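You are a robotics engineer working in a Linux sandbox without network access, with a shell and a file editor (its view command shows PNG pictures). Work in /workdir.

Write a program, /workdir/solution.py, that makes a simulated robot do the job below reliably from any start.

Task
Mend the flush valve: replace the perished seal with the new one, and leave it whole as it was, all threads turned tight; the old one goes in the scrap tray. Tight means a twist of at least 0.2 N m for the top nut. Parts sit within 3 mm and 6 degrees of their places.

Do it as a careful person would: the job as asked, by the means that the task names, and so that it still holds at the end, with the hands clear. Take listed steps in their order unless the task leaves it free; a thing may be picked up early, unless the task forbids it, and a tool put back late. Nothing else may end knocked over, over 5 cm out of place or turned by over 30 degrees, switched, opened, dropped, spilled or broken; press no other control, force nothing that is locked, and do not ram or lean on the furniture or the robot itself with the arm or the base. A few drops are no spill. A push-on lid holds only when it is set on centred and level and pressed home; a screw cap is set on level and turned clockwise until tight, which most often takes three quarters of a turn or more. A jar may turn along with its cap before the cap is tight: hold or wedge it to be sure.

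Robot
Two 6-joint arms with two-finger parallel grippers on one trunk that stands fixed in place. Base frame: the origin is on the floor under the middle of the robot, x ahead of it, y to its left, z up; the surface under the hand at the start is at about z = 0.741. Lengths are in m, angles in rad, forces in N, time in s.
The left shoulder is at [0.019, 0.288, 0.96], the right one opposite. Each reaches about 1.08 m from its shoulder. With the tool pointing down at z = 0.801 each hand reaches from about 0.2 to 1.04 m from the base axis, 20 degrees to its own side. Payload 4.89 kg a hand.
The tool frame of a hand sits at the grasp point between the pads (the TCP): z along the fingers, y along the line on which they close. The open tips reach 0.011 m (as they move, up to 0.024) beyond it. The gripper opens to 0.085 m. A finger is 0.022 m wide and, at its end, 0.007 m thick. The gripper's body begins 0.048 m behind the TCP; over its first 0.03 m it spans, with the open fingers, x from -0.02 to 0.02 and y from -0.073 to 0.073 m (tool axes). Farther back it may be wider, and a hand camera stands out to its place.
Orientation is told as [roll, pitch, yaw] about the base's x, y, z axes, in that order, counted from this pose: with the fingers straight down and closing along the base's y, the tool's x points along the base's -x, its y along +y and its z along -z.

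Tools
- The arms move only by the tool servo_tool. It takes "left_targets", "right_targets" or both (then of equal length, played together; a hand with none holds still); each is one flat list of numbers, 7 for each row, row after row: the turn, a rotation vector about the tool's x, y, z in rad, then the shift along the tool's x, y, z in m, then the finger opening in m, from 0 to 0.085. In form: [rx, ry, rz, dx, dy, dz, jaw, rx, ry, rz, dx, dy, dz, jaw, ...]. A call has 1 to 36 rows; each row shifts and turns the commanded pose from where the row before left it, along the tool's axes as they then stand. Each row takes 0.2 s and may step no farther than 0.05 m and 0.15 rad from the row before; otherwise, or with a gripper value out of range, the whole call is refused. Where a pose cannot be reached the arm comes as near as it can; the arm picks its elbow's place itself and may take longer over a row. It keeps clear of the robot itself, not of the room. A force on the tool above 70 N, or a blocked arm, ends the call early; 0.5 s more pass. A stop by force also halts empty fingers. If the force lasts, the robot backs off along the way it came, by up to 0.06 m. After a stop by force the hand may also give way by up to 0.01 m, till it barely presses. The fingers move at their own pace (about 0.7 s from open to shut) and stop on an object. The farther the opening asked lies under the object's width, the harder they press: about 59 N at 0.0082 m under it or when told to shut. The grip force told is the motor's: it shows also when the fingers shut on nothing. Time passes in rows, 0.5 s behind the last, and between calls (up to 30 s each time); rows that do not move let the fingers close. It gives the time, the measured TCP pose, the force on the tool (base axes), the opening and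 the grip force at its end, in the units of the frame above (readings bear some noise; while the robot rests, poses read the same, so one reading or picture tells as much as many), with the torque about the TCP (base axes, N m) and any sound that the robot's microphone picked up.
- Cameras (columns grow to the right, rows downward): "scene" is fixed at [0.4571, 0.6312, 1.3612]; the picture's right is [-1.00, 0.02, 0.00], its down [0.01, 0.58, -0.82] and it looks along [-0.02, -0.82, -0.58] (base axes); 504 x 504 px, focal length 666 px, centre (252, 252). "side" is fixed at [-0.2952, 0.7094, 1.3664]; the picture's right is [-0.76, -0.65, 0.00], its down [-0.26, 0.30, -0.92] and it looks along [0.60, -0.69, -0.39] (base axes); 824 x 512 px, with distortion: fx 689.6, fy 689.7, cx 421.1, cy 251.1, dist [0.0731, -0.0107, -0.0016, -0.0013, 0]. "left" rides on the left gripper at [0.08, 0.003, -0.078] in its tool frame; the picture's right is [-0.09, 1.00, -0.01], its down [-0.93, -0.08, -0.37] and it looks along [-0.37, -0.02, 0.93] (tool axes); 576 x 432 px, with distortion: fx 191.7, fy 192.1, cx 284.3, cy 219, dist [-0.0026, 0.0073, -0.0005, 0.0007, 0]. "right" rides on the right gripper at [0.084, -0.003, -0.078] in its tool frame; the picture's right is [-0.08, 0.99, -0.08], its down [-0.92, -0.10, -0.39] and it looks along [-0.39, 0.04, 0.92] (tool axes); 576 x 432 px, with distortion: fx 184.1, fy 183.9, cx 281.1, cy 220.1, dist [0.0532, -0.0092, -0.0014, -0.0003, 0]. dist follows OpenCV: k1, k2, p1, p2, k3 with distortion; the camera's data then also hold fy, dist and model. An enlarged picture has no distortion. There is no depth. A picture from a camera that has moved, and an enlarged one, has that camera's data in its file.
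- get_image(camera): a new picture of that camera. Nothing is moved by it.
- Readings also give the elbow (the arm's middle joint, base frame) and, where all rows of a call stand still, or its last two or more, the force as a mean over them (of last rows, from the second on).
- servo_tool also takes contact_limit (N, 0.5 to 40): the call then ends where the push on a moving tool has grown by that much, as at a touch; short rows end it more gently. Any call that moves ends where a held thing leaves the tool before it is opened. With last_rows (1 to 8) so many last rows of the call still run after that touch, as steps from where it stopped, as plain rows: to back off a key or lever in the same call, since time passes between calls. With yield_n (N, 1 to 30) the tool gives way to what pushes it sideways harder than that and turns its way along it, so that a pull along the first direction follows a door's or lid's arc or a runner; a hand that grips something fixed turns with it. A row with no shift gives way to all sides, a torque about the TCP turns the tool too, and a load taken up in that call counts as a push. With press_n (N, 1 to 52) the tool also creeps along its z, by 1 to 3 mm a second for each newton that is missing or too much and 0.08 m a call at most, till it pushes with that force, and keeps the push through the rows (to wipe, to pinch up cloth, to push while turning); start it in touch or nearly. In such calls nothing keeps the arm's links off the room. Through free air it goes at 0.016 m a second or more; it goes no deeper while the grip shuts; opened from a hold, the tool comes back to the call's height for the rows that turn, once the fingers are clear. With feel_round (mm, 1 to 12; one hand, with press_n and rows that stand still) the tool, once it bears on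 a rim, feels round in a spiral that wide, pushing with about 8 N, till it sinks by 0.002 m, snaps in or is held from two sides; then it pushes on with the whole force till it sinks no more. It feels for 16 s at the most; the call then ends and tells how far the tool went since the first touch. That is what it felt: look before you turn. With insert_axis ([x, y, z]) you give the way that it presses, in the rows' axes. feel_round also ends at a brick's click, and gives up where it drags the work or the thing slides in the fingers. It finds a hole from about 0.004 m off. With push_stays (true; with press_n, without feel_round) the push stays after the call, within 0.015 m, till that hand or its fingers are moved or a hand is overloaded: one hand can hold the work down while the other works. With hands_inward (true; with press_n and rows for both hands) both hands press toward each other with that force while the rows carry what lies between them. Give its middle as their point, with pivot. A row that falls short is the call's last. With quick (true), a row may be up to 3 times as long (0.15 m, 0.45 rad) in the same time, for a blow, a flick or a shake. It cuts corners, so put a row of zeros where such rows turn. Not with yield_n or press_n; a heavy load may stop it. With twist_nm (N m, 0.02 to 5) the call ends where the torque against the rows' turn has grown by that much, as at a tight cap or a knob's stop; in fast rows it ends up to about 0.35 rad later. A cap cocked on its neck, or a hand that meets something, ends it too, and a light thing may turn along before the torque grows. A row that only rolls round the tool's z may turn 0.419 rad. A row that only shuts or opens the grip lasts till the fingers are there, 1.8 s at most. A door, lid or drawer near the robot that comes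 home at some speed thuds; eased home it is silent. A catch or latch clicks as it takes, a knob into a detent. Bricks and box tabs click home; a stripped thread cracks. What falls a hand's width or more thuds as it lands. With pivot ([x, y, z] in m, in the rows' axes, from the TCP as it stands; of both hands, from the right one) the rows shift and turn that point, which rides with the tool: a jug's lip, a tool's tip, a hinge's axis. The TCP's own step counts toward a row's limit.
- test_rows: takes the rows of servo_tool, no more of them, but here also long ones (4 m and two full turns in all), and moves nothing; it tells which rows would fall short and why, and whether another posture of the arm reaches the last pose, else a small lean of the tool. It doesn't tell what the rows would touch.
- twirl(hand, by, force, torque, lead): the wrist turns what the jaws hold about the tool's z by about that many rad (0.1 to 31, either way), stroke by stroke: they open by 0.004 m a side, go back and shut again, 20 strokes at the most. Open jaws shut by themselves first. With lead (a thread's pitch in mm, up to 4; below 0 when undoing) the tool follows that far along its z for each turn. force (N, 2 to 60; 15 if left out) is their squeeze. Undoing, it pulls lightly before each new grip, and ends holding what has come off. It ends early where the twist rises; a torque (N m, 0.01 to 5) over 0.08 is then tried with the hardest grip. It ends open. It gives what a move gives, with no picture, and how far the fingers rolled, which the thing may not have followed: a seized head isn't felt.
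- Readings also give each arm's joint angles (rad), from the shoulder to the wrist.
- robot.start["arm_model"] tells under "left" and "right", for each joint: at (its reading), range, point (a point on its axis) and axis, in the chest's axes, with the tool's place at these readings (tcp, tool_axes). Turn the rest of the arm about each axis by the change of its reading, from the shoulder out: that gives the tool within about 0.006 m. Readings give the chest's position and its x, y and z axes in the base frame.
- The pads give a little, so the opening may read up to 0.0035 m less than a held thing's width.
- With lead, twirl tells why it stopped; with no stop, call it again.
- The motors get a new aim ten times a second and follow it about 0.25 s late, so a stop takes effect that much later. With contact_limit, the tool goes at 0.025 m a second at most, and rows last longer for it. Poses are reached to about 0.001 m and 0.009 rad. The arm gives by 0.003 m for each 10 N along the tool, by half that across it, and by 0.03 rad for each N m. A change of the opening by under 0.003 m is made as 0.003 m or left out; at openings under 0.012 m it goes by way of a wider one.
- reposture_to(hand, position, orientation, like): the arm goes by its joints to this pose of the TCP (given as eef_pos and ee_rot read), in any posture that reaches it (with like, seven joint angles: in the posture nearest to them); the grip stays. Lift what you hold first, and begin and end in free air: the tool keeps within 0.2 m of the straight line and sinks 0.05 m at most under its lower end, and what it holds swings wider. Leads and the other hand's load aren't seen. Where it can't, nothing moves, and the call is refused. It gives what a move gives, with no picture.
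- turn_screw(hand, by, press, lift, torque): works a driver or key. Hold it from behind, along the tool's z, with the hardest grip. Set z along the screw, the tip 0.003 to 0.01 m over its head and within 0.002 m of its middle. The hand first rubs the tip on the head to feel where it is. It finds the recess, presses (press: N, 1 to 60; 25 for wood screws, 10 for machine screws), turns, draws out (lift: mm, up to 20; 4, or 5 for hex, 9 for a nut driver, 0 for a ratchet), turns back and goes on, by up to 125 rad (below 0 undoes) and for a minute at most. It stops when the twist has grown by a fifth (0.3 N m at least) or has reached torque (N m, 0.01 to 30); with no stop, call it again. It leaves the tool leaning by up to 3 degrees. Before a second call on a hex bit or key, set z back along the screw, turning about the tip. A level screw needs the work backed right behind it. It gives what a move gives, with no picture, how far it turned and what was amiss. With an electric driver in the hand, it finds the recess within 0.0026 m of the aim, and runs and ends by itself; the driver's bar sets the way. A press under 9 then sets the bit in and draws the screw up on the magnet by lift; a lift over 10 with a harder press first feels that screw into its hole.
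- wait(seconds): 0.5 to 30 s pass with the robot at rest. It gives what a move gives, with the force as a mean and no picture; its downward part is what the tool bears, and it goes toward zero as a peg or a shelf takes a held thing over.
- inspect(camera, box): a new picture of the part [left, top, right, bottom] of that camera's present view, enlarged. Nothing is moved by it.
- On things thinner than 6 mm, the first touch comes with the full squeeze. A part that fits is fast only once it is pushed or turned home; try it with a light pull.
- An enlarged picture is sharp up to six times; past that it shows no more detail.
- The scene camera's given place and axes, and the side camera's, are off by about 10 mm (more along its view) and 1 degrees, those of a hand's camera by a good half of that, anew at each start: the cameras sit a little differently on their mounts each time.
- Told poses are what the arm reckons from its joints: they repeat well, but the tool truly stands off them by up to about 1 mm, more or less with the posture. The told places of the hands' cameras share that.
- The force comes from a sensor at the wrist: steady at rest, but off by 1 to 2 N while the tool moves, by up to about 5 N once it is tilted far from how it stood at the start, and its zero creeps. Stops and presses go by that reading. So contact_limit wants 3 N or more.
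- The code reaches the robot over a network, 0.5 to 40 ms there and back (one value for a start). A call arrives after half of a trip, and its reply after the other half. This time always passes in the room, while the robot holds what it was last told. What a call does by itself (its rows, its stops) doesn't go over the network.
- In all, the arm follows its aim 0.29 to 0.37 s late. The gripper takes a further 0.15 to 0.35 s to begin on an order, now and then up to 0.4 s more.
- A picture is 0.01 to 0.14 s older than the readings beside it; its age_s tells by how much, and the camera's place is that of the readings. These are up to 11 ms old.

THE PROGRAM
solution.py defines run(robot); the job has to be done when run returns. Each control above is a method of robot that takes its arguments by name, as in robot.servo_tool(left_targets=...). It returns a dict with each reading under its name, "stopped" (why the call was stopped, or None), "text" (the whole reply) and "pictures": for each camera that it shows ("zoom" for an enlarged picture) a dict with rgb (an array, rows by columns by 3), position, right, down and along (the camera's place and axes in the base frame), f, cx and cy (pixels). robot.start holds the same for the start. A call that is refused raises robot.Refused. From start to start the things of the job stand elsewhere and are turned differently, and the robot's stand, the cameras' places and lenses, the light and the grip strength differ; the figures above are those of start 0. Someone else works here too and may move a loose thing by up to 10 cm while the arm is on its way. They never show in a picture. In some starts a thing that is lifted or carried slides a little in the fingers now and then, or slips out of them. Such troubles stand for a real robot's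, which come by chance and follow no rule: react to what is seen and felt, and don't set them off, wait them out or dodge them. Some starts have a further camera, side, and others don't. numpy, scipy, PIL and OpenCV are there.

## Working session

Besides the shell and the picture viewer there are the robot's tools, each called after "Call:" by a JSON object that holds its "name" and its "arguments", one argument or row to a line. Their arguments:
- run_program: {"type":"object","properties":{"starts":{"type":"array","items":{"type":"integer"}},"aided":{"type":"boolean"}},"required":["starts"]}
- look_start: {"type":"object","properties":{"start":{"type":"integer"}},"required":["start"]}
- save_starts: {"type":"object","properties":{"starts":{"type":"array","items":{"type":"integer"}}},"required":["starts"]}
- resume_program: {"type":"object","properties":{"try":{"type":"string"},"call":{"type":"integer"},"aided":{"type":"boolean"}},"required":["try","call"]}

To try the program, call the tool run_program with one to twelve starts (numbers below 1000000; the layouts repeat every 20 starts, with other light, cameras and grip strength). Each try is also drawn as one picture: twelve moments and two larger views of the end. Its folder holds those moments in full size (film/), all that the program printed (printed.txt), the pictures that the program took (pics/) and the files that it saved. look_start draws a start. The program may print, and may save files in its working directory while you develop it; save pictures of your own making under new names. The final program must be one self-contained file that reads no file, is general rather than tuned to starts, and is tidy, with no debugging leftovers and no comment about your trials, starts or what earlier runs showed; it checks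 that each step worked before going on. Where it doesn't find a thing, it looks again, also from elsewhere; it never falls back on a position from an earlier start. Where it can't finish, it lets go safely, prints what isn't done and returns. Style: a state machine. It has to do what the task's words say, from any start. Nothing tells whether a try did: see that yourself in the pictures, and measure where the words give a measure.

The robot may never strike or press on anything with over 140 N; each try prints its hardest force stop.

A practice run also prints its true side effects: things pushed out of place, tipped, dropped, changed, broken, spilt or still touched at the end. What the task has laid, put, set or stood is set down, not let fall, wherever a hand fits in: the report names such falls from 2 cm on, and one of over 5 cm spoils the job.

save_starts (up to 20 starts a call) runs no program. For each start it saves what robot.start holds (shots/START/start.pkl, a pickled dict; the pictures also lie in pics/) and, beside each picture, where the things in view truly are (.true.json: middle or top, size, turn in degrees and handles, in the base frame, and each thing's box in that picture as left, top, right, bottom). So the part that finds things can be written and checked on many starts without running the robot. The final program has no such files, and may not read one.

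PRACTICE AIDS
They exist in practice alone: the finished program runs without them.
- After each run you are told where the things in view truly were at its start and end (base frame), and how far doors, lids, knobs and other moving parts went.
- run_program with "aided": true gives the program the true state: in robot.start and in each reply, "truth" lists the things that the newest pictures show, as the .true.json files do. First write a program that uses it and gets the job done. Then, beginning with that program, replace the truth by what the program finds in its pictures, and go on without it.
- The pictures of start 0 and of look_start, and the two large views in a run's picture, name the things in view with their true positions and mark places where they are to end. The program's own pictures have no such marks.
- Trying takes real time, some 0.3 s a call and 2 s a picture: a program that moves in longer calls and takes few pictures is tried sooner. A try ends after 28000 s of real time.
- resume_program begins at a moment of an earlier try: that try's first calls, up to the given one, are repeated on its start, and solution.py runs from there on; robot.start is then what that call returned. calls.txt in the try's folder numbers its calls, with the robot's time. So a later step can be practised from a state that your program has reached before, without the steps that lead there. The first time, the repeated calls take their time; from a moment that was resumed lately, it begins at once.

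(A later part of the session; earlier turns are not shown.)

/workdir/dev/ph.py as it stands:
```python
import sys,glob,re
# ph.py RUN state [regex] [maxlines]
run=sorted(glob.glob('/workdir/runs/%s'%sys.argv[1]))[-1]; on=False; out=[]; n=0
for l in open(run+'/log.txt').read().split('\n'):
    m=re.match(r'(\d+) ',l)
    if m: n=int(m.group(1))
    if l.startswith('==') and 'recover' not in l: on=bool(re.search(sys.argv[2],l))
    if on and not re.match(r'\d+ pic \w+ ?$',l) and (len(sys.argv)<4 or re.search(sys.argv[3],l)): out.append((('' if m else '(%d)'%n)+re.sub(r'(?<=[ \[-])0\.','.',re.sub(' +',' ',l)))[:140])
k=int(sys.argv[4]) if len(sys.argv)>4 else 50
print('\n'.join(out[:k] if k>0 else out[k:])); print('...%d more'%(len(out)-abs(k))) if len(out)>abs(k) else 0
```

```bash
cd /workdir; python dev/ph.py 023_start55 'park_housing' 'SETB|housing \[|sup (0.[6-9]|1)' 14 | cut -c1-140; echo; python dev/ph.py 023_start54 'fit_tube' 'SETB|tube \[|sup (0.[5-9]|1)' 16 | cut -c1-130; grep -m2 "thud" runs/023_start54/log.txt | grep -oE "\{[^}]*\}"
```

```text
(113) match fit housing sup .86 d[.7 -1.2 -.7] tilt .0 ERR[.7 .2 .1] ttilt 0
(113) match fit housing sup .84 d[-.0 .0 .0] tilt .0 ERR[.4 .6 .8] ttilt 0
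(116) match fit housing sup .86 d[.3 -.5 -1.1] tilt .0 ERR[.7 .0 -.3] ttilt 0
(116) match fit housing sup .64 d[.3 -.3 .0] tilt .0 ERR[.4 .4 .8] ttilt 0
120 l lift_off/lift t156 [488.5 -12.0 980.2] F[-.7 .0 -.9] M0.01 g72.5 {housing [488 -12 955] y-92 t0}
122 l _travel/travel t158 [350.9 -4.4 931.6] F[-.8 -.8 .9] M0.08 g56.8 LEFT heard: thud {housing [201 -230 626] y-70 t128}
(122)!! SETBACK Setback('the left hand was stopped: stopped in row 10 (left hand): the held thing left the tool; the commanded pose is now t
123 r attempt/recover t160 [374.8 -306.6 1026.4] F[.3 .6 -.3] M-.02 g85.1 heard: thud, thud, thud {housing [289 421 41] y-109 t90}
124 l attempt/recover t161 [350.9 -4.3 931.3] F[-.8 -.7 .9] M0.07 g56.8 {housing [499 1008 41] y70 t90}
125 l let_go/set_jaw t163 [350.9 -4.3 931.3] F[-.8 -.7 .9] M0.07 g85.1 {housing [701 1534 41] y-112 t90}
126 l let_go/set_jaw t164 [350.9 -4.3 931.3] F[-.9 -.7 .9] M0.08 g85.1 {housing [815 1816 41] y68 t90}
128 l recover/stand_by t166 [401.0 291.7 1028.5] F[-.8 -.3 -.2] M0.04 g85.1 {housing [808 1844 41] y-40 t90}
(136) match fit housing sup .62 d[2.9 3.0 .0] tilt 90.0 ERR[-514.7 -2268.1 753.3] ttilt 90
(185) match fit housing sup .66 d[3.5 -24.2 -37.1] tilt 61.7 ERR[-288.1 -2062.8 741.7] ttilt 90
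...8 more

(319) match fit tube sup .86 d[-.4 .7 .9] tilt .0 ERR[.6 -.0 1.3] ttilt 0
(319) match fit tube sup .88 d[.1 -.4 .0] tilt .0 ERR[1.1 -.8 .4] ttilt 0
(322) match fit tube sup .89 d[.4 .4 .4] tilt .0 ERR[1.5 -.5 .8] ttilt 0
(322) match fit tube sup .88 d[-.0 .0 .0] tilt .0 ERR[1.7 -.7 .4] ttilt 0
326 l lift_off/lift t439 [462.3 165.7 959.6] F[-.2 .4 -.2] M-.01 g20.1 {ft tube [463 165 926] y-94 t0} {e float [463 165 912] y-97
327 l offer/_travel t441 [548.4 13.2 959.2] F[-.4 .5 -.1] M0.02 g20.1 {ft tube [549 12 925] y-95 t0} {e float [549 12 912] y-98 t0
328 l let_go/set_jaw t443 [548.4 13.3 959.2] F[-.4 .5 .2] M0.02 g32.4 {ft tube [512 112 778] y-158 t90} {e float [511 116 779] y-1
(330)!! SETBACK Setback('INJECTED')
(342) match fit tube sup .57 d[-20.4 -4.0 8.3] tilt 103.1 ERR[2.3 -4.6 3.3] ttilt 90
(353) match fit tube sup .56 d[-12.5 .1 -2.8] tilt 8.5 ERR[37.6 -114.3 33.2] ttilt 90
(370) match fit tube sup .56 d[-2.5 10.9 -2.6] tilt 6.8 ERR[48.8 -107.8 33.4] ttilt 90
(371) match fit tube sup .57 d[-13.6 25.7 29.4] tilt 29.6 ERR[12.2 -.3 35.7] ttilt 90
(371) match fit tube sup .56 d[-19.5 -.9 -.1] tilt 90.0 ERR[1.7 .9 1.9] ttilt 90
(371) match fit tube sup .57 d[-.0 -.0 .0] tilt 90.0 ERR[1.7 .9 2.0] ttilt 90
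(376) match fit tube sup .60 d[-11.7 2.1 .8] tilt .0 ERR[35.9 -116.3 37.1] ttilt 90
(377) match fit tube sup .58 d[-14.4 2.5 -2.9] tilt 92.7 ERR[2.2 1.6 -2.3] ttilt 90
...112 more
```

```bash
cd /workdir; ls; cat mk.sh; wc -l src/*; sed -n 1,420p src/a_vision.py
```

```text
dev
inj.sh
lg.py
mk.sh
mont.py
old
pics
runs
shots
show.py
solution.py
src
start0
tr.py
#!/bin/sh
# mk.sh [final]
cd /workdir
cat src/a_vision.py src/b_hand.py src/c_job.py > solution.py
cp solution.py dev/sol.py
[ "$1" = final ] || cat dev/wrap.py >> solution.py
python -c "import ast;ast.parse(open('solution.py').read())" && python -m pyflakes dev/sol.py 2>/dev/null; python -c "import solution"; awk 'length>100{print FILENAME": "FNR" too long"}' dev/sol.py
  569 src/a_vision.py
  272 src/b_hand.py
  939 src/c_job.py
 1780 total
"""Mend a flush valve: strip it, swap its seal, build it up again and tighten the nut.

The left hand handles the nut, the housing, the lift tube (which carries the float) and the
new seal. The right hand pulls the perished seal and otherwise serves as a second eye.
Lengths are in m. Sizes of parts are nominal and are multiplied by a measured scale.
"""
from contextlib import suppress
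from copy import copy
from dataclasses import dataclass, replace
from enum import Enum

import cv2
import numpy as np
from scipy.ndimage import gaussian_filter1d, uniform_filter1d
from scipy.optimize import least_squares
from scipy.spatial.transform import Rotation

MM = 0.001
AXES = np.eye(3)
LEVEL, UP = AXES[:2], AXES[2]
TABLE_Z = 0.741                 # roughly; serves only to aim the first looks


# ---------------------------------------------------------------- geometry

def turn(vector):
    return cv2.Rodrigues(np.asarray(vector, float))[0]


def turn_between(a, b):
    """The rotation vector that takes the unit vector a to the unit vector b."""
    cross = np.cross(a, b)
    return unit(cross + [1e-9, 0, 0]) * np.arctan2(np.linalg.norm(cross), a @ b)


def unit(vector):
    return vector / (np.linalg.norm(vector, axis=-1, keepdims=True) + 1e-18)


def bearing(angle):
    return np.array([np.cos(angle), np.sin(angle), 0.0])


def angle_of(vector):
    return np.arctan2(vector[1], vector[0])


def wrap(angle, period=2 * np.pi):
    return (angle + period / 2) % period - period / 2


def at_height(point, z):
    return np.array([point[0], point[1], z])


def apart(a, b):
    """Distance as seen from above."""
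    return np.linalg.norm((a - b)[..., :2], axis=-1)


# ---------------------------------------------------------------- shapes

@dataclass(frozen=True, eq=False)
class Piece:
    """A convex part of a shape; its outline is not seen below the height `hidden`."""
    colour: str
    points: np.ndarray
    hidden: float = -1.0


def lathe(colour, *rings, hidden=-1000):
    """A round piece from (height, radius) rings in mm."""
    angles = np.linspace(0, 2 * np.pi, 48, endpoint=False)
    points = [[r * np.cos(a), r * np.sin(a), z] for z, r in rings for a in angles]
    return Piece(colour, np.array(points) * MM, hidden * MM)


def slab(colour, half, corner, low, high):
    """A square piece with round corners, in mm."""
    angles = np.linspace(0, 2 * np.pi, 24, endpoint=False) + np.pi / 24
    rim = np.c_[np.cos(angles), np.sin(angles)]
    rim = np.sign(rim) * (half - corner) + rim * corner
    return Piece(colour, np.array([[x, y, z] for z in (low, high) for x, y in rim]) * MM)


PILLAR_HALF_ANGLE = np.radians(9.5)
SEAL_RINGS = (0, 27.5), (0.5, 28), (5.5, 28), (6, 27.5)
FLANGE = lathe("green", (0, 21.3), (0.7, 22), (4, 22))
STEM = lathe("green", (34, 10.8), (66, 10.8), (68, 8.8), hidden=36)
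FLOAT = lathe("plain", (4, 23.2), (5.8, 25), (32.2, 25), (34, 23.2))
SHAPES = {
    "plate": [slab("plain", 44.5, 2.6, 6.3, 8)],
    "rod": [lathe("plain", (28, 4), (126.5, 4), (128, 2.5), hidden=32)],
    "rod end": [lathe("plain", (116, 4), (126.5, 4), (128, 2.5), hidden=119)],
    "old seal": [lathe("plain", *SEAL_RINGS)],
    "new seal": [lathe("blue", *SEAL_RINGS)],
    "tube": [FLANGE, FLOAT, STEM],
    "bare tube": [FLANGE, STEM],
    "float": [FLOAT],
    "housing": [lathe("plain", (0, 37), (94.7, 37), (97.5, 33.7)),
                lathe("plain", (98, 17), (109.5, 17), (110, 16.5), hidden=100)],
    "nut": [lathe("red", (0, 14.1), (0.7, 14.8), (15.3, 14.8), (17.2, 12.8), (18.2, 9))],
}


@dataclass(frozen=True, eq=False)
class Body:
    """A shape in the room: `foot` is the middle of its underside."""
    name: str
    foot: np.ndarray
    axes: np.ndarray
    scale: float

    @property
    def axis(self):
        return self.axes[:, 2]

    @property
    def tilt(self):
        return np.arccos(np.clip(self.axis[2], -1, 1))

    @property
    def yaw(self):
        return angle_of(self.axes[:, 0])

    @property
    def underside(self):
        """The point under its middle on the level of its lowest point."""
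        points = np.vstack(self.clouds())
        return at_height((points.min(0) + points.max(0)) / 2, points[:, 2].min())

    def place(self, points):
        return self.foot + self.scale * points @ self.axes.T

    def clouds(self):
        return [self.place(piece.points) for piece in SHAPES[self.name]]

    def at(self, height):
        return self.foot + self.scale * height * self.axis

    def moved(self, shift, rotation=(0, 0, 0), about=None):
        about = self.foot if about is None else about
        matrix = turn(rotation)
        return replace(self, foot=about + matrix @ (self.foot - about) + shift,
                       axes=matrix @ self.axes)

    def upright(self):
        return self.moved(0, turn_between(self.axis, UP))


def clouds_of(bodies):
    return [cloud for body in bodies for cloud in body.clouds()]


# ---------------------------------------------------------------- seeing

def chroma(rgb):
    logs = np.log(rgb + 6.0)
    return np.stack([logs[..., 0] - logs[..., 1], logs[..., 2] - logs[..., 1]], -1)


def richness(rgb, colour):
    """How strongly pixels show a part's colour: 0 is not at all, 1 and over is plainly."""
    red, blue = np.moveaxis(chroma(rgb), -1, 0)
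    excess = {"red": red - 0.72,
              "green": np.minimum(-red, -blue) - 0.25,
              "blue": np.minimum(blue - red - 0.22, blue)}[colour]
    return 0.5 + excess / 0.3


def likeness(rgb, colour):
    return np.clip(richness(rgb, colour), 0, 1)


class View:
    """A picture without distortion and the place of the camera that took it.

    Its screens are point clouds of convex things that hide whatever else they cover.
    """

    def __init__(self, picture):
        self.rgb = np.asarray(picture["rgb"], np.float32)
        self.f = float(picture["f"])
        self.centre = np.array([picture["cx"], picture["cy"]]) - 0.5
        self.origin = np.array(picture["position"], float)
        axes = np.array([picture["right"], picture["down"], picture["along"]], float).T
        self.axes = Rotation.from_matrix(axes).as_matrix()
        if picture.get("dist") is not None:
            lens = np.array([[self.f, 0, self.centre[0]], [0, self.f, self.centre[1]], [0, 0, 1]])
            self.rgb = cv2.undistort(self.rgb, lens, np.asarray(picture["dist"], float))
        self.size = np.array(self.rgb.shape[1::-1])
        self.screens = []

    def corrected(self, mount_error):
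        """The view with its camera shifted and turned by six numbers in its own axes."""
        view = copy(self)
        view.origin = self.origin + self.axes @ mount_error[:3]
        view.axes = self.axes @ turn(mount_error[3:])
        return view

    def blurred(self):
        view = copy(self)
        view.rgb = cv2.GaussianBlur(self.rgb, (0, 0), 1)
        return view

    def depth(self, points):
        return np.maximum((points - self.origin) @ self.axes[:, 2], 0.005)

    def project(self, points):
        across = (points - self.origin) @ self.axes[:, :2]
        return self.centre + self.f * across / self.depth(points)[..., None]

    def cast(self, pixel, z):
        """The point at height z that a pixel shows."""
        ray = self.axes @ np.append((pixel - self.centre) / self.f, 1)
        return self.origin + ray * (z - self.origin[2]) / min(ray[2], -1e-3)

    def holds(self, pixels, margin=3):
        return np.all((pixels >= margin) & (pixels < self.size - 1 - margin), axis=-1)

    def sample(self, pixels):
        grid = np.asarray(pixels, np.float32).reshape(-1, pixels.shape[-2], 2)
        rgb = cv2.remap(self.rgb, grid, None, cv2.INTER_LINEAR, borderMode=cv2.BORDER_REPLICATE)
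        return rgb.reshape(pixels.shape[:-1] + (3,))

    def shows(self, points):
        pixels = self.project(points)
        shown = self.holds(pixels)
        for corners in map(self.project, self.screens):
            shown &= ~covered(pixels, corners[hull_of(corners)], 1)
        return shown

    def blobs(self, colour):
        """Middles and areas of the patches of a colour."""
        mask = likeness(self.blurred().rgb, colour) > 0.5
        _, _, stats, middles = cv2.connectedComponentsWithStats(mask.astype(np.uint8))
        return [(middle, stat[4]) for middle, stat in zip(middles[1:], stats[1:]) if stat[4] > 15]


def hull_of(pixels):
    return cv2.convexHull(pixels.astype(np.float32), returnPoints=False).ravel()


def outward(corners):
    sides = np.roll(corners, -1, 0) - corners
    return unit(np.c_[sides[:, 1], -sides[:, 0]])


def covered(pixels, corners, margin):
    normals = outward(corners)
    return (pixels @ normals.T - np.sum(corners * normals, 1)).max(1) < margin


class Outline:
    """Points along the visible outline of some bodies in one view."""

    def __init__(self, view, bodies, screens=(), spacing=1.5 * MM):
        screens = [*screens, *view.screens]
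        pieces = [(body, piece, body.place(piece.points))
                  for body in bodies for piece in SHAPES[body.name]]
        clouds = [cloud for _, _, cloud in pieces] + screens
        rims = [cloud[hull_of(view.project(cloud))] for cloud in clouds]
        corners = [view.project(rim) for rim in rims]
        distances = [np.linalg.norm(cloud.mean(0) - view.origin) for _, _, cloud in pieces]
        distances += [0.0] * len(screens)
        points, normals = [], []
        for k, (body, piece, cloud) in enumerate(pieces):
            lengths = np.linalg.norm(np.roll(corners[k], -1, 0) - corners[k], axis=1) + 1e-9
            ends = np.cumsum(lengths)
            count = ends[-1] * view.depth(cloud.mean(0)) / (view.f * spacing)
            marks = np.linspace(0, ends[-1], int(np.clip(count, 12, 300)), endpoint=False)
            side = np.searchsorted(ends, marks, side="right")
            share = (1 - (ends[side] - marks) / lengths[side])[:, None]
            found = rims[k][side] * (1 - share) + np.roll(rims[k], -1, 0)[side] * share
            pixels = view.project(found)
            seen = view.holds(pixels) & ((found - body.at(piece.hidden)) @ body.axis > 0)
            for other, distance in zip(corners, distances):
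                if distance < distances[k]:
                    seen &= ~covered(pixels, other, 2)
            points.append(found[seen])
            normals.append(outward(corners[k])[side][seen])
        self.view = view
        self.colours = np.repeat([piece.colour for _, piece, _ in pieces], list(map(len, points)))
        self.points, self.normals = np.vstack(points), np.vstack(normals)
        self.pixels = view.project(self.points)
        self.gain = view.f / view.depth(self.points)

    def drift(self, points):
        """How far moved points lie outside the outline, across the line of sight."""
        return np.sum((self.view.project(points) - self.pixels) * self.normals, -1) / self.gain

    def edges(self, offsets):
        """The strength (0 to 1) of an edge at each offset outside each point."""
        across = (self.normals * self.gain[:, None])[:, None]
        along = across[..., ::-1] * [1, -1]
        lines = self.pixels[:, None] + across * offsets[:, None]
        rgb = np.mean([self.view.sample(lines + along * slide)
                       for slide in np.linspace(-0.7, 0.7, 5) * MM], axis=0)
        pixel = 1 / (np.median(self.gain) * (offsets[1] - offsets[0]))
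        blur = max(0.8, 0.8 * pixel)
        span = int(np.ceil(3 * blur))
        slope = gaussian_filter1d(rgb, blur, axis=1, order=1, mode="nearest") * 2.5 * blur
        slope /= uniform_filter1d(rgb, 2 * span + 1, axis=1, mode="nearest") + 15
        light = slope.mean(-1, keepdims=True)
        contrast = np.linalg.norm(0.4 * light + 1.5 * (slope - light), axis=-1)
        strength = contrast / (contrast + 0.12)
        index = np.arange(len(offsets))
        for colour in set(self.colours) - {"plain"}:
            rows = self.colours == colour
            rich = np.maximum(richness(rgb[rows], colour), 0)
            inside, outside = (rich[:, np.clip(index + k, 0, index[-1])] for k in (-span, span))
            step = (inside - 0.6 * outside) / np.maximum(inside, 1)
            strength[rows] *= np.clip(0.15 + 1.3 * step, 0.15, 1)
        return strength


@dataclass
class Match:
    bodies: list
    support: float

    @property
    def body(self):
        return self.bodies[0]


def match(views, bodies, shifts, turns=(), about=None, screens=(), rounds=3, spacing=1.5 * MM):
    """Move bodies as one until their outlines lie on edges in the views.

    `shifts` and `turns` are the vectors along and about which they are free, each as long as
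    the search goes. The match's support is the share of the outline that lies on an edge.
    """
    about = bodies[0].foot if about is None else about
    free = np.array([np.r_[s, 0, 0, 0] for s in shifts] + [np.r_[0, 0, 0, t] for t in turns])
    total = np.zeros(len(free))
    support = 0.0
    for stage in range(rounds):
        outlines = [Outline(view, bodies, screens, spacing) for view in views]
        outlines = [outline for outline in outlines if len(outline.points) >= 8]
        if not outlines:
            return Match(bodies, 0.0)
        slopes = np.vstack([
            np.array([100 * o.drift(o.points + 0.01 * (f[:3] + np.cross(f[3:], o.points - about)))
                      for f in free]).T for o in outlines])
        pixel = max(1 / np.median(outline.gain) for outline in outlines)
        reach = max(2 * MM, 4 * pixel)
        if stage == 0:
            reach += np.percentile(np.linalg.norm(slopes, axis=1), 90)
        offsets = np.linspace(-reach, reach, 81 if stage == 0 else 41)
        strength = np.vstack([outline.edges(offsets) for outline in outlines])
        step = best_step(strength, offsets, slopes) if stage == 0 else np.zeros(len(free))
        step, support = snap(strength, offsets, slopes, step, total, max(0.4 * MM, 0.8 * pixel))
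        total += step
        motion = step @ free
        bodies = [body.moved(motion[:3], motion[3:], about) for body in bodies]
        about = about + motion[:3]
    return Match(bodies, support)


def best_step(strength, offsets, slopes):
    """Search the whole range for the step that gathers the strongest edges."""
    random = np.random.default_rng(0)
    rows = np.arange(len(strength))
    steps = random.uniform(-1, 1, (100 * 2 ** slopes.shape[1], slopes.shape[1]))
    steps[::4] *= 0.25
    for blur, spread in ((2.0, 0.12), (1.5, 0.06), (1.0, 0.03), (0.7, 0.0)):
        smooth = gaussian_filter1d(strength, blur, axis=1, mode="nearest")
        columns = np.rint((steps @ slopes.T - offsets[0]) / (offsets[1] - offsets[0])).astype(int)
        scores = smooth[rows, np.clip(columns, 0, len(offsets) - 1)].mean(1)
        best = steps[np.argsort(-scores)[:12]]
        steps = np.repeat(best, 50, 0)
        steps = np.vstack([best, steps + random.normal(0, spread, steps.shape)])
    return best[0]


def snap(strength, offsets, slopes, step, total, tolerance):
    """Refine a step by least squares on the nearest edges."""
    before, here, after = strength[:, :-2], strength[:, 1:-1], strength[:, 2:]
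    peaks = np.where((here >= before) & (here > after), here, 0)
    pitch = offsets[1] - offsets[0]
    places = offsets[1:-1] + pitch * np.clip(
        (after - before) / np.maximum(2 * (2 * here - before - after), 1e-6), -0.5, 0.5)
    rows = np.arange(len(strength))
    for width in np.array([2, 1.5, 1, 1]) * max(tolerance, pitch):
        weights = peaks * np.exp(-0.5 * ((places - (slopes @ step)[:, None]) / width) ** 2)
        nearest = weights.argmax(1)
        weight, place = weights[rows, nearest] / (3 * tolerance) ** 2, places[rows, nearest]
        step = np.linalg.solve((slopes.T * weight) @ slopes + np.eye(len(step)),
                               (slopes.T * weight) @ place - total)
    on_edge = (np.abs(place - slopes @ step) < 1.3 * tolerance) & (peaks[rows, nearest] > 0.33)
    return step, on_edge.mean()


def foreign(rgb):
    """How far off-tint and how dark (0 to 1) pixels are, beside the wood that is among them."""
    tint, light = chroma(rgb), np.log(rgb.mean(-1) + 6)
    woody = (tint[..., 0] > 0.12) & (tint[..., 0] < 0.75) & (tint[..., 0] - tint[..., 1] > 0.5)
    if not woody.any():
        return np.ones_like(light), np.ones_like(light)
    off_tint = np.linalg.norm((tint - np.median(tint[woody], 0)) * [1.5, 1], axis=-1)
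    darker = np.median(light[woody]) - light
    return np.clip((off_tint - 0.16) / 0.14, 0, 1), np.clip(darker - 0.6, 0, 1)


def ring(radius, count=12):
    return radius * np.array([bearing(a) for a in np.arange(count) * 2 * np.pi / count])


def grid(centre, half, step):
    line = np.arange(-half, half + step / 2, step)
    return centre + np.array([[x, y, 0.0] for x in line for y in line])


def best_spots(points, scores, distance, count):
    """The highest-scoring points that lie some distance apart."""
    scores, chosen = scores.copy(), []
    while len(chosen) < count and scores.max() > 0.1:
        chosen.append(points[scores.argmax()])
        scores[apart(points, chosen[-1]) < distance] = 0
    return chosen
```

```bash
cd /workdir; sed -n 420,570p src/a_vision.py; cat src/b_hand.py
```

```text
    return chosen


def patchiness(view, points, colour, radius):
    """How plainly a patch of a colour and of about this radius shows at each point."""
    pixels, gain = view.project(points), view.f / view.depth(points)
    pattern = np.vstack([ring(0.3 * radius, 4), ring(0.7 * radius, 8), ring(2 * radius, 12)])
    rgb = view.blurred().sample(pixels[:, None] + gain[:, None, None] * pattern[:, :2])
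    like = np.maximum(*foreign(rgb)) if colour == "plain" else likeness(rgb, colour)
    return like[:, :12].mean(1) - 0.8 * like[:, 12:].mean(1)


def roundness(view, points, radius):
    """How much of what shows within a radius of each point is made of level rings round it."""
    pattern = np.vstack([ring(r, 10) for r in np.linspace(0.15, 1, 9) * radius])
    light = np.log(view.sample(view.project(points[:, None] + pattern)) + 10)
    rings = light.reshape(len(points), 9, 10, 3).mean(2)
    return rings.var(1).sum(1) / (light.var(1).sum(1) + 0.01)


def valve_spots(view):
    """Where the valve may stand: under red patches that have wood round them, best first."""
    ranked = []
    for pixel, area in view.blobs("red"):
        nut = view.cast(pixel, TABLE_Z + 0.135)
        foot = nut - 0.123 * UP
        size = np.sqrt(area) * view.depth(nut) / view.f
        if 0.012 < size < 0.055 and apart(nut, view.origin) < 0.6:
            red, blue = chroma(view.blurred().sample(view.project(foot + ring(0.08, 24)))).T
            ranked.append((-np.percentile(np.minimum(red, -blue), 35), foot))
    return [foot for _, foot in sorted(ranked, key=lambda item: item[0])]


def see_valve(view, guess):
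    """The plate of the whole valve near a guess, taking it to be of nominal size, or None."""
    nut = guess + 0.125 * UP
    sight = view.project(nut)
    least = (0.012 * view.f / view.depth(nut)) ** 2
    patches = [pixel for pixel, area in view.blobs("red") if area > least]
    for pixel in sorted(patches, key=lambda pixel: np.linalg.norm(pixel - sight))[:3]:
        ray = view.cast(pixel, nut[2]) - view.origin
        found = max((fit_valve(view, view.origin + ray * stretch, unit(ray))
                     for stretch in (0.96, 1.04, 1.12)), key=lambda found: found.support)
        if found.support > 0.52:
            yaw = found.body.yaw
            return found.body.moved(0, (wrap(yaw, np.pi / 2) - yaw) * found.body.axis)
    return None


def fit_valve(view, middle, ray):
    """Match the valve, given the middle of its nut and the line of sight to it."""
    nut = Body("nut", middle - 0.009 * UP, AXES, 1.0)
    housing = Body("housing", nut.at(-0.111), AXES, 1.0)
    side = unit(np.cross(ray, UP))
    shifts = [0.025 * ray, 0.005 * side, 0.005 * np.cross(side, ray)]
    nut, housing = match([view], [nut, housing], shifts).bodies
    screens = replace(nut, scale=1.05).clouds()
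    trials = [[Body("plate", housing.at(-0.008), turn(yaw * UP), 1.0), housing]
              for yaw in np.radians(np.arange(-45, 45, 10))]
    found = max((match([view], bodies, [0.01 * ray], [0.1 * UP], screens=screens, rounds=1)
                 for bodies in trials), key=lambda found: found.support)
    return match([view], found.bodies, shifts, 0.03 * AXES, housing.at(0.09), screens, rounds=4)


def see_tray(view, near):
    """The middle of the underside of the dark square tray near a point, or None."""
    points = grid(near + 0.022 * UP, 0.2, 2 * MM)
    side = round(np.sqrt(len(points)))
    pixels = view.project(points).reshape(side, side, 2)
    dark = np.where(view.holds(pixels, 8), foreign(view.blurred().sample(pixels))[1], 0.4)
    x, y = np.mgrid[-52:53, -52:53] * 2 * MM
    best, place = 0.33, None
    for yaw in np.radians(np.arange(0, 90, 6)):
        extent = np.maximum(np.abs(x * np.cos(yaw) + y * np.sin(yaw)),
                            np.abs(y * np.cos(yaw) - x * np.sin(yaw)))
        for half in (0.048, 0.052, 0.056, 0.06, 0.064):
            rim, outside = (np.abs(extent - half + shift) < 0.004 for shift in (0.004, -0.005))
            scores = cv2.filter2D(dark, -1, rim / rim.sum() - outside / outside.sum())
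            if scores.max() > best:
                best, place = scores.max(), at_height(points[scores.argmax()], near[2])
    return place


def shows_hole(view, body, height):
    """Tell whether a body's face at some height has a dark hole in its middle."""
    middle, face = (view.sample(view.project(body.place(ring(radius) + height * UP))).mean(-1)
                    for radius in (0.0025, 0.009))
    return np.percentile(middle, 30) < 0.72 * np.percentile(face, 30)


def shows_brown(view, seal):
    face = view.sample(view.project(seal.place(ring(0.014, 24) + 0.006 * UP)))
    red, blue = np.median(chroma(face), 0)
    return red > 0.15 and red - blue > 0.35


def right_way_round(view, nut):
    """The nut, turned end for end if need be: only its underside has a hole."""
    facing = unit(view.origin - nut.foot) @ nut.axis
    if abs(facing) > 0.35 and shows_hole(view, nut, 0.018 * (facing > 0)) == (facing > 0):
        return nut.moved(0, np.pi * nut.axes[:, 0], nut.at(0.009))
    return nut


def see_pillars(views, housing):
    """The housing, turned the least way so that its x axis points at one of its four pillars."""
    yaws = np.radians(np.arange(-45, 45, 0.5))
    scores = np.zeros(len(yaws))
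    for view in views:
        ahead = bearing(angle_of(housing.foot - view.origin))
        seen = match([view], [housing], [0.003 * np.cross(ahead, UP)], [0.03 * ahead], rounds=2)
        facing = angle_of(-ahead @ housing.axes)
        angles = facing + np.radians(np.arange(-60, 60.1, 0.5))
        wall = np.array([[0.037 * bearing(a) + z * UP for a in angles]
                         for z in np.linspace(0.002, 0.038, 37)])
        light = np.log(view.sample(view.project(seen.body.place(wall))) + 10)
        upward, across = (np.linalg.norm(gaussian_filter1d(light, 1.5, axis, order=1), axis=-1)
                          for axis in (0, 1))
        broken = upward.max(0) / (upward.max(0) + 0.03)
        edged = np.mean(across[6:25] / (across[6:25] + 0.03), 0)
        off_edge = np.abs(wrap(angles - yaws[:, None], np.pi / 2)) - PILLAR_HALF_ANGLE
        scores += np.exp(-0.5 * (off_edge / 0.02) ** 2) @ (edged - np.median(edged))
        scores -= 0.3 * (off_edge < 0) @ (broken - broken.mean())
    return housing.moved(0, yaws[scores.argmax()] * housing.axis)


def calibrate(sightings):
    """For each hand, the valve's plate and the camera's mount error that explain its sightings.

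    A sighting is a view and the plate of nominal size that fits it.
    """
    marks = np.vstack([ring(0.06, 4) + 0.008 * UP, ring(0.037, 4) + 0.103 * UP])

    def unpack(x):
        return [(Body("plate", own[:3], turn(x[0] * UP), x[1]), own[3:])
                for own in x[2:].reshape(-1, 9)]

    def misfit(x):
        errors = []
        for (plate, mount_error), sights in zip(unpack(x), sightings):
            errors += [mount_error[:3] / 0.005, mount_error[3:] / 0.01]
            for view, seen in sights:
                pixels = view.corrected(mount_error).project(plate.place(marks))
                errors.append((pixels - view.project(seen.place(marks))).ravel() / (0.002 * view.f))
        return np.concatenate(errors)

    first = sightings[0][0][1]
    start = np.r_[first.yaw, 1.0,
                  np.tile(np.r_[first.foot, np.zeros(6)], len(sightings))]
    return unpack(least_squares(misfit, start, loss="soft_l1", x_scale="jac").x)


# ---------------------------------------------------------------- hands

WIDE = 0.085                    # the jaws' widest opening
SQUEEZE = 0.016                 # how far under a part's width the jaws are sent
GIVE = 0.35 * MM                # how far the arm gives for each newton
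WRIST_OFFSET = 0.133            # how far the wrist stands beside the arm's plane
WRIST_LINKS = 0.1, 0.242        # from the wrist's first joint to its last, and on to the TCP
SPANS = 0.215, 0.808            # how far the arm folds and stretches without strain
MAX_LEAN = 1.25                 # rad; beyond it the wrist would come down on the board
MAX_ROWS = 36


class Setback(Exception):
    """A step did not work out."""


class OutOfReach(Setback):
    """A hand cannot get to a place."""


def attitude(heading, lean):
    """Tool axes for fingers that lean from the vertical towards a heading, camera underneath."""
    return turn(heading * UP) @ turn([0, -lean, 0]) @ np.diag([-1.0, 1.0, -1.0])


def tip_reach(gap):
    """How far the fingertips reach beyond the TCP."""
    return np.sqrt(0.0575 ** 2 - (gap / 2 - 0.0055) ** 2) - 0.033


@dataclass(frozen=True, eq=False)
class Pose:
    point: np.ndarray
    axes: np.ndarray

    @property
    def heading(self):
        return wrap(angle_of(self.axes[:, 1]) - np.pi / 2)

    @property
    def lean(self):
        return np.arcsin(self.axes[:, 2] @ bearing(self.heading))

    def place(self, points):
        return self.point + points @ self.axes.T

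    def carry(self, load):
        """Where a body that is given in the tool's frame lies in the room."""
        return replace(load, foot=self.place(load.foot), axes=self.axes @ load.axes)

    def following(self, before, after):
        """The pose that stands to a body now as this one did before."""
        matrix = after.axes @ before.axes.T
        return Pose(after.foot + matrix @ (self.point - before.foot), matrix @ self.axes)

    def shifted(self, shift):
        return Pose(self.point + shift, self.axes)

    def raised(self, height):
        return self.shifted(height * UP)


class Hand:
    """One arm with its gripper and camera.

    `aim` is the commanded pose, `load` the held body in the tool's frame, and `bias` the shift
    from this arm's own reckoning to the frame that both hands share.
    """

    def __init__(self, robot, side):
        self.robot, self.side = robot, side
        self.sign = 1 if side == "left" else -1
        self.shoulder = np.add(robot.start["chest position"],
                               robot.start["arm_model"][side]["point"][0])
        self.readings = robot.start
        self.bias, self.mount_error = np.zeros(3), np.zeros(6)
        self.aim = self.first_pose = self.pose
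        self.first_view = View(robot.start["pictures"][side])
        self.jaw, self.load, self.tare = WIDE, None, 0.0

    def reading(self, name):
        return np.array(self.readings[f"{self.side}_{name}"], float)

    @property
    def pose(self):
        axes = Rotation.from_euler("xyz", self.reading("ee_rot")).as_matrix() @ attitude(0, 0)
        return Pose(self.reading("eef_pos") + self.bias, axes)

    @property
    def gap(self):
        return float(self.reading("finger_gap"))

    @property
    def push(self):
        """How hard the hand presses down, in N."""
        steady = f"{self.side}_mean force" in self.readings
        return self.reading("mean force" if steady else "wrist_force")[2] - self.tare

    @property
    def twist(self):
        """How hard the hand twists clockwise, in N m."""
        return self.reading("wrist_torque")[2]

    @property
    def held(self):
        return self.pose.carry(self.load)

    @held.setter
    def held(self, body):
        pose = self.pose
        self.load = replace(body, foot=(body.foot - pose.point) @ pose.axes,
                            axes=pose.axes.T @ body.axes)

    @property
    def upright_lean(self):
        """The lean at which the hand would hold its load upright."""
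        return np.arctan2(-self.load.axis[0], -self.load.axis[2])

    def bringing(self, point, heading):
        """The pose that rests the load on a point: upright if it can, else on its side."""
        lean = self.upright_lean
        if abs(lean) < MAX_LEAN:
            axes = attitude(heading, lean)
            axes = turn(turn_between(axes @ self.load.axis, UP)) @ axes
        else:
            axes = attitude(heading, lean - np.copysign(np.pi / 2, lean))
        return Pose(point - Pose(np.zeros(3), axes).carry(self.load).underside, axes)

    def neutral(self, point):
        """The heading at which the wrist is in the middle of its range."""
        side = np.arcsin(WRIST_OFFSET / max(apart(point, self.shoulder), 0.2))
        return angle_of(point - self.shoulder) + self.sign * side

    def at_ease(self, pose):
        """Tell whether the arm is neither folded up, nor stretched out, nor low over the table."""
        wrist = pose.place(-WRIST_LINKS[1] * UP)
        ahead = bearing(self.neutral(wrist))
        link = WRIST_LINKS[0] * unit(np.cross(pose.axes[:, 2], np.cross(UP, ahead)))
        span = wrist - link - self.shoulder
        lowest = wrist[2] - max(link[2], 0)
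        return SPANS[0] < np.hypot(span @ ahead, span[2]) < SPANS[1] and lowest > TABLE_Z + 0.09

    def look(self, points=None, margin=0.01):
        """A new view, enlarged so that it just shows the points if there are any."""
        if points is None:
            picture = self.robot.get_image(camera=self.side)["pictures"][self.side]
        else:
            box = self.frame(np.vstack(points), margin)
            picture = self.robot.inspect(camera=self.side, box=box)["pictures"]["zoom"]
        view = View(picture).corrected(self.mount_error)
        view.origin += self.bias
        return view

    def frame(self, points, margin):
        """The box round some points in the camera's present picture."""
        view, pose = self.first_view.corrected(self.mount_error), self.pose
        carry = pose.axes @ self.first_pose.axes.T
        view.origin = pose.point + carry @ (view.origin - self.first_pose.point)
        view.axes = carry @ view.axes
        pixels, pad = view.project(points), (margin * view.f / view.depth(points))[:, None]
        low = np.clip((pixels - pad).min(0), 0, view.size - 40)
        high = np.clip((pixels + pad).max(0), low + 40, view.size)
        return [int(edge) for edge in (*low, *high)]

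    def fingers_before(self, view, point):
        """Point clouds of the fingers, but for one that a view shows behind a point."""
        half, tip, pose = self.gap / 2, tip_reach(self.gap), self.pose
        sections = (0.0115, 0.009, tip + MM), (0.0115, 0.016, tip - 0.037), (0.02, 0.04, -0.055)
        finger = np.array([[x * width, half + y * thickness, z] for width, thickness, z in sections
                           for x in (-1, 1) for y in (0, 1)])
        beside = unit(view.origin - point) @ pose.axes[:, 1]
        return [pose.place(finger * [1, side, 1]) for side in (-1, 1) if side * beside > -0.5]

    def path(self, goals, step, angle=0.14):
        """Poses in small steps from the aim through the goals, within the wrist's range."""
        poses = [self.aim]
        for goal in goals:
            start = poses[-1]
            before, after = (self.neutral(p.point) + wrap(p.heading - self.neutral(p.point))
                             for p in (start, goal))
            swing, shift = (after - before) * UP, goal.point - start.point
            tip = Rotation.from_matrix((turn(swing) @ start.axes).T @ goal.axes).as_rotvec()
            rotation = np.linalg.norm(swing + start.axes @ tip)
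            count = 1 + int(max(np.linalg.norm(shift) / step, rotation / angle, -shift[2] / 0.02))
            poses += [Pose(start.point + t * shift, turn(t * swing) @ start.axes @ turn(t * tip))
                      for t in np.arange(1, count + 1) / count]
        return poses[1:]

    def targets(self, path):
        rows = [[*Rotation.from_matrix(a.axes.T @ b.axes).as_rotvec(),
                 *(b.point - a.point) @ a.axes, self.jaw] for a, b in zip([self.aim, *path], path)]
        return {f"{self.side}_targets": np.round(rows, 7).ravel().tolist()}

    def reaches(self, *goals):
        if not all(map(self.at_ease, goals)):
            return False
        reply = self.robot.test_rows(**self.targets(self.path(goals, 0.3, 0.8)))
        return "fall short" not in reply["text"]

    def follow(self, path, rest=0, **limit):
        """Follow a path and rest for some rows. Tells whether the limit ended it early."""
        path = path + path[-1:] * rest
        for first in range(0, len(path), MAX_ROWS):
            stretch = path[first:first + MAX_ROWS]
            self.readings = self.robot.servo_tool(**self.targets(stretch), **limit)
            stopped = self.readings["stopped"]
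            fell_short = "out of reach" in self.readings["text"]
            self.aim = self.pose if stopped or fell_short else stretch[-1]
            if stopped and "asked" not in stopped:
                raise Setback(f"the {self.side} hand was stopped: {stopped}")
            if self.load and not self.grips():
                raise Setback(f"the {self.load.name} left the fingers")
            if stopped:
                return True
        return False

    def move(self, *goals, step=0.04, rest=0):
        self.follow(self.path(goals, step), rest)

    def lift(self, height, step=0.008):
        self.move(self.aim.raised(height), step=step, rest=2)

    def settle(self, goal):
        """Go to a pose close by, making up for what the arm falls short of it."""
        for _ in range(2):
            self.aim = self.pose
            if (np.linalg.norm(self.aim.point - goal.point) < 0.5 * MM
                    and np.abs(self.aim.axes - goal.axes).max() < 0.007):
                return
            self.move(goal, step=0.015, rest=1)

    def feel(self, shift, force=4):
        """Shift the hand gently. Tells whether it touched something on the way."""
        return self.follow(self.path([self.aim.shifted(shift)], 0.005), contact_limit=force)

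    def roll(self, angle, about, rise=0.0, rest=0, **limit):
        """Roll the hand clockwise about a point. Tells whether the limit ended it early."""
        count, start = 1 + int(abs(angle) / (0.2 if limit else 0.41)), self.aim
        shares = np.arange(1, count + 1) / count
        turns = [turn(t * angle * start.axes[:, 2]) for t in shares]
        return self.follow([Pose(about + matrix @ (start.point - about) + t * rise * UP,
                                 matrix @ start.axes) for t, matrix in zip(shares, turns)],
                           rest, **limit)

    def press(self, force):
        """Press down with about this force on something that does not give way."""
        for _ in range(3):
            if abs(self.push - force) > 3:
                self.lift(np.clip((self.push - force) * GIVE, -0.012, 0.018), step=0.004)

    def set_jaw(self, opening):
        self.jaw = float(np.clip(opening, 0, WIDE))
        self.follow([self.aim])

    def grips(self):
        return self.gap > self.jaw + 0.004

    def shut(self, width):
        """Grip something of this width hard; rubber gives a few mm."""
        self.tare += self.push
        opening = self.jaw
        self.set_jaw(width - SQUEEZE)
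        gap = self.gap
        if not (self.grips() and -0.008 < gap - width < 0.0035):
            self.set_jaw(opening)
            raise Setback(f"the {self.side} fingers shut to {gap:.3f} m, not {width:.3f} m")

    def let_go(self, opening):
        self.load = None
        self.set_jaw(opening)
```

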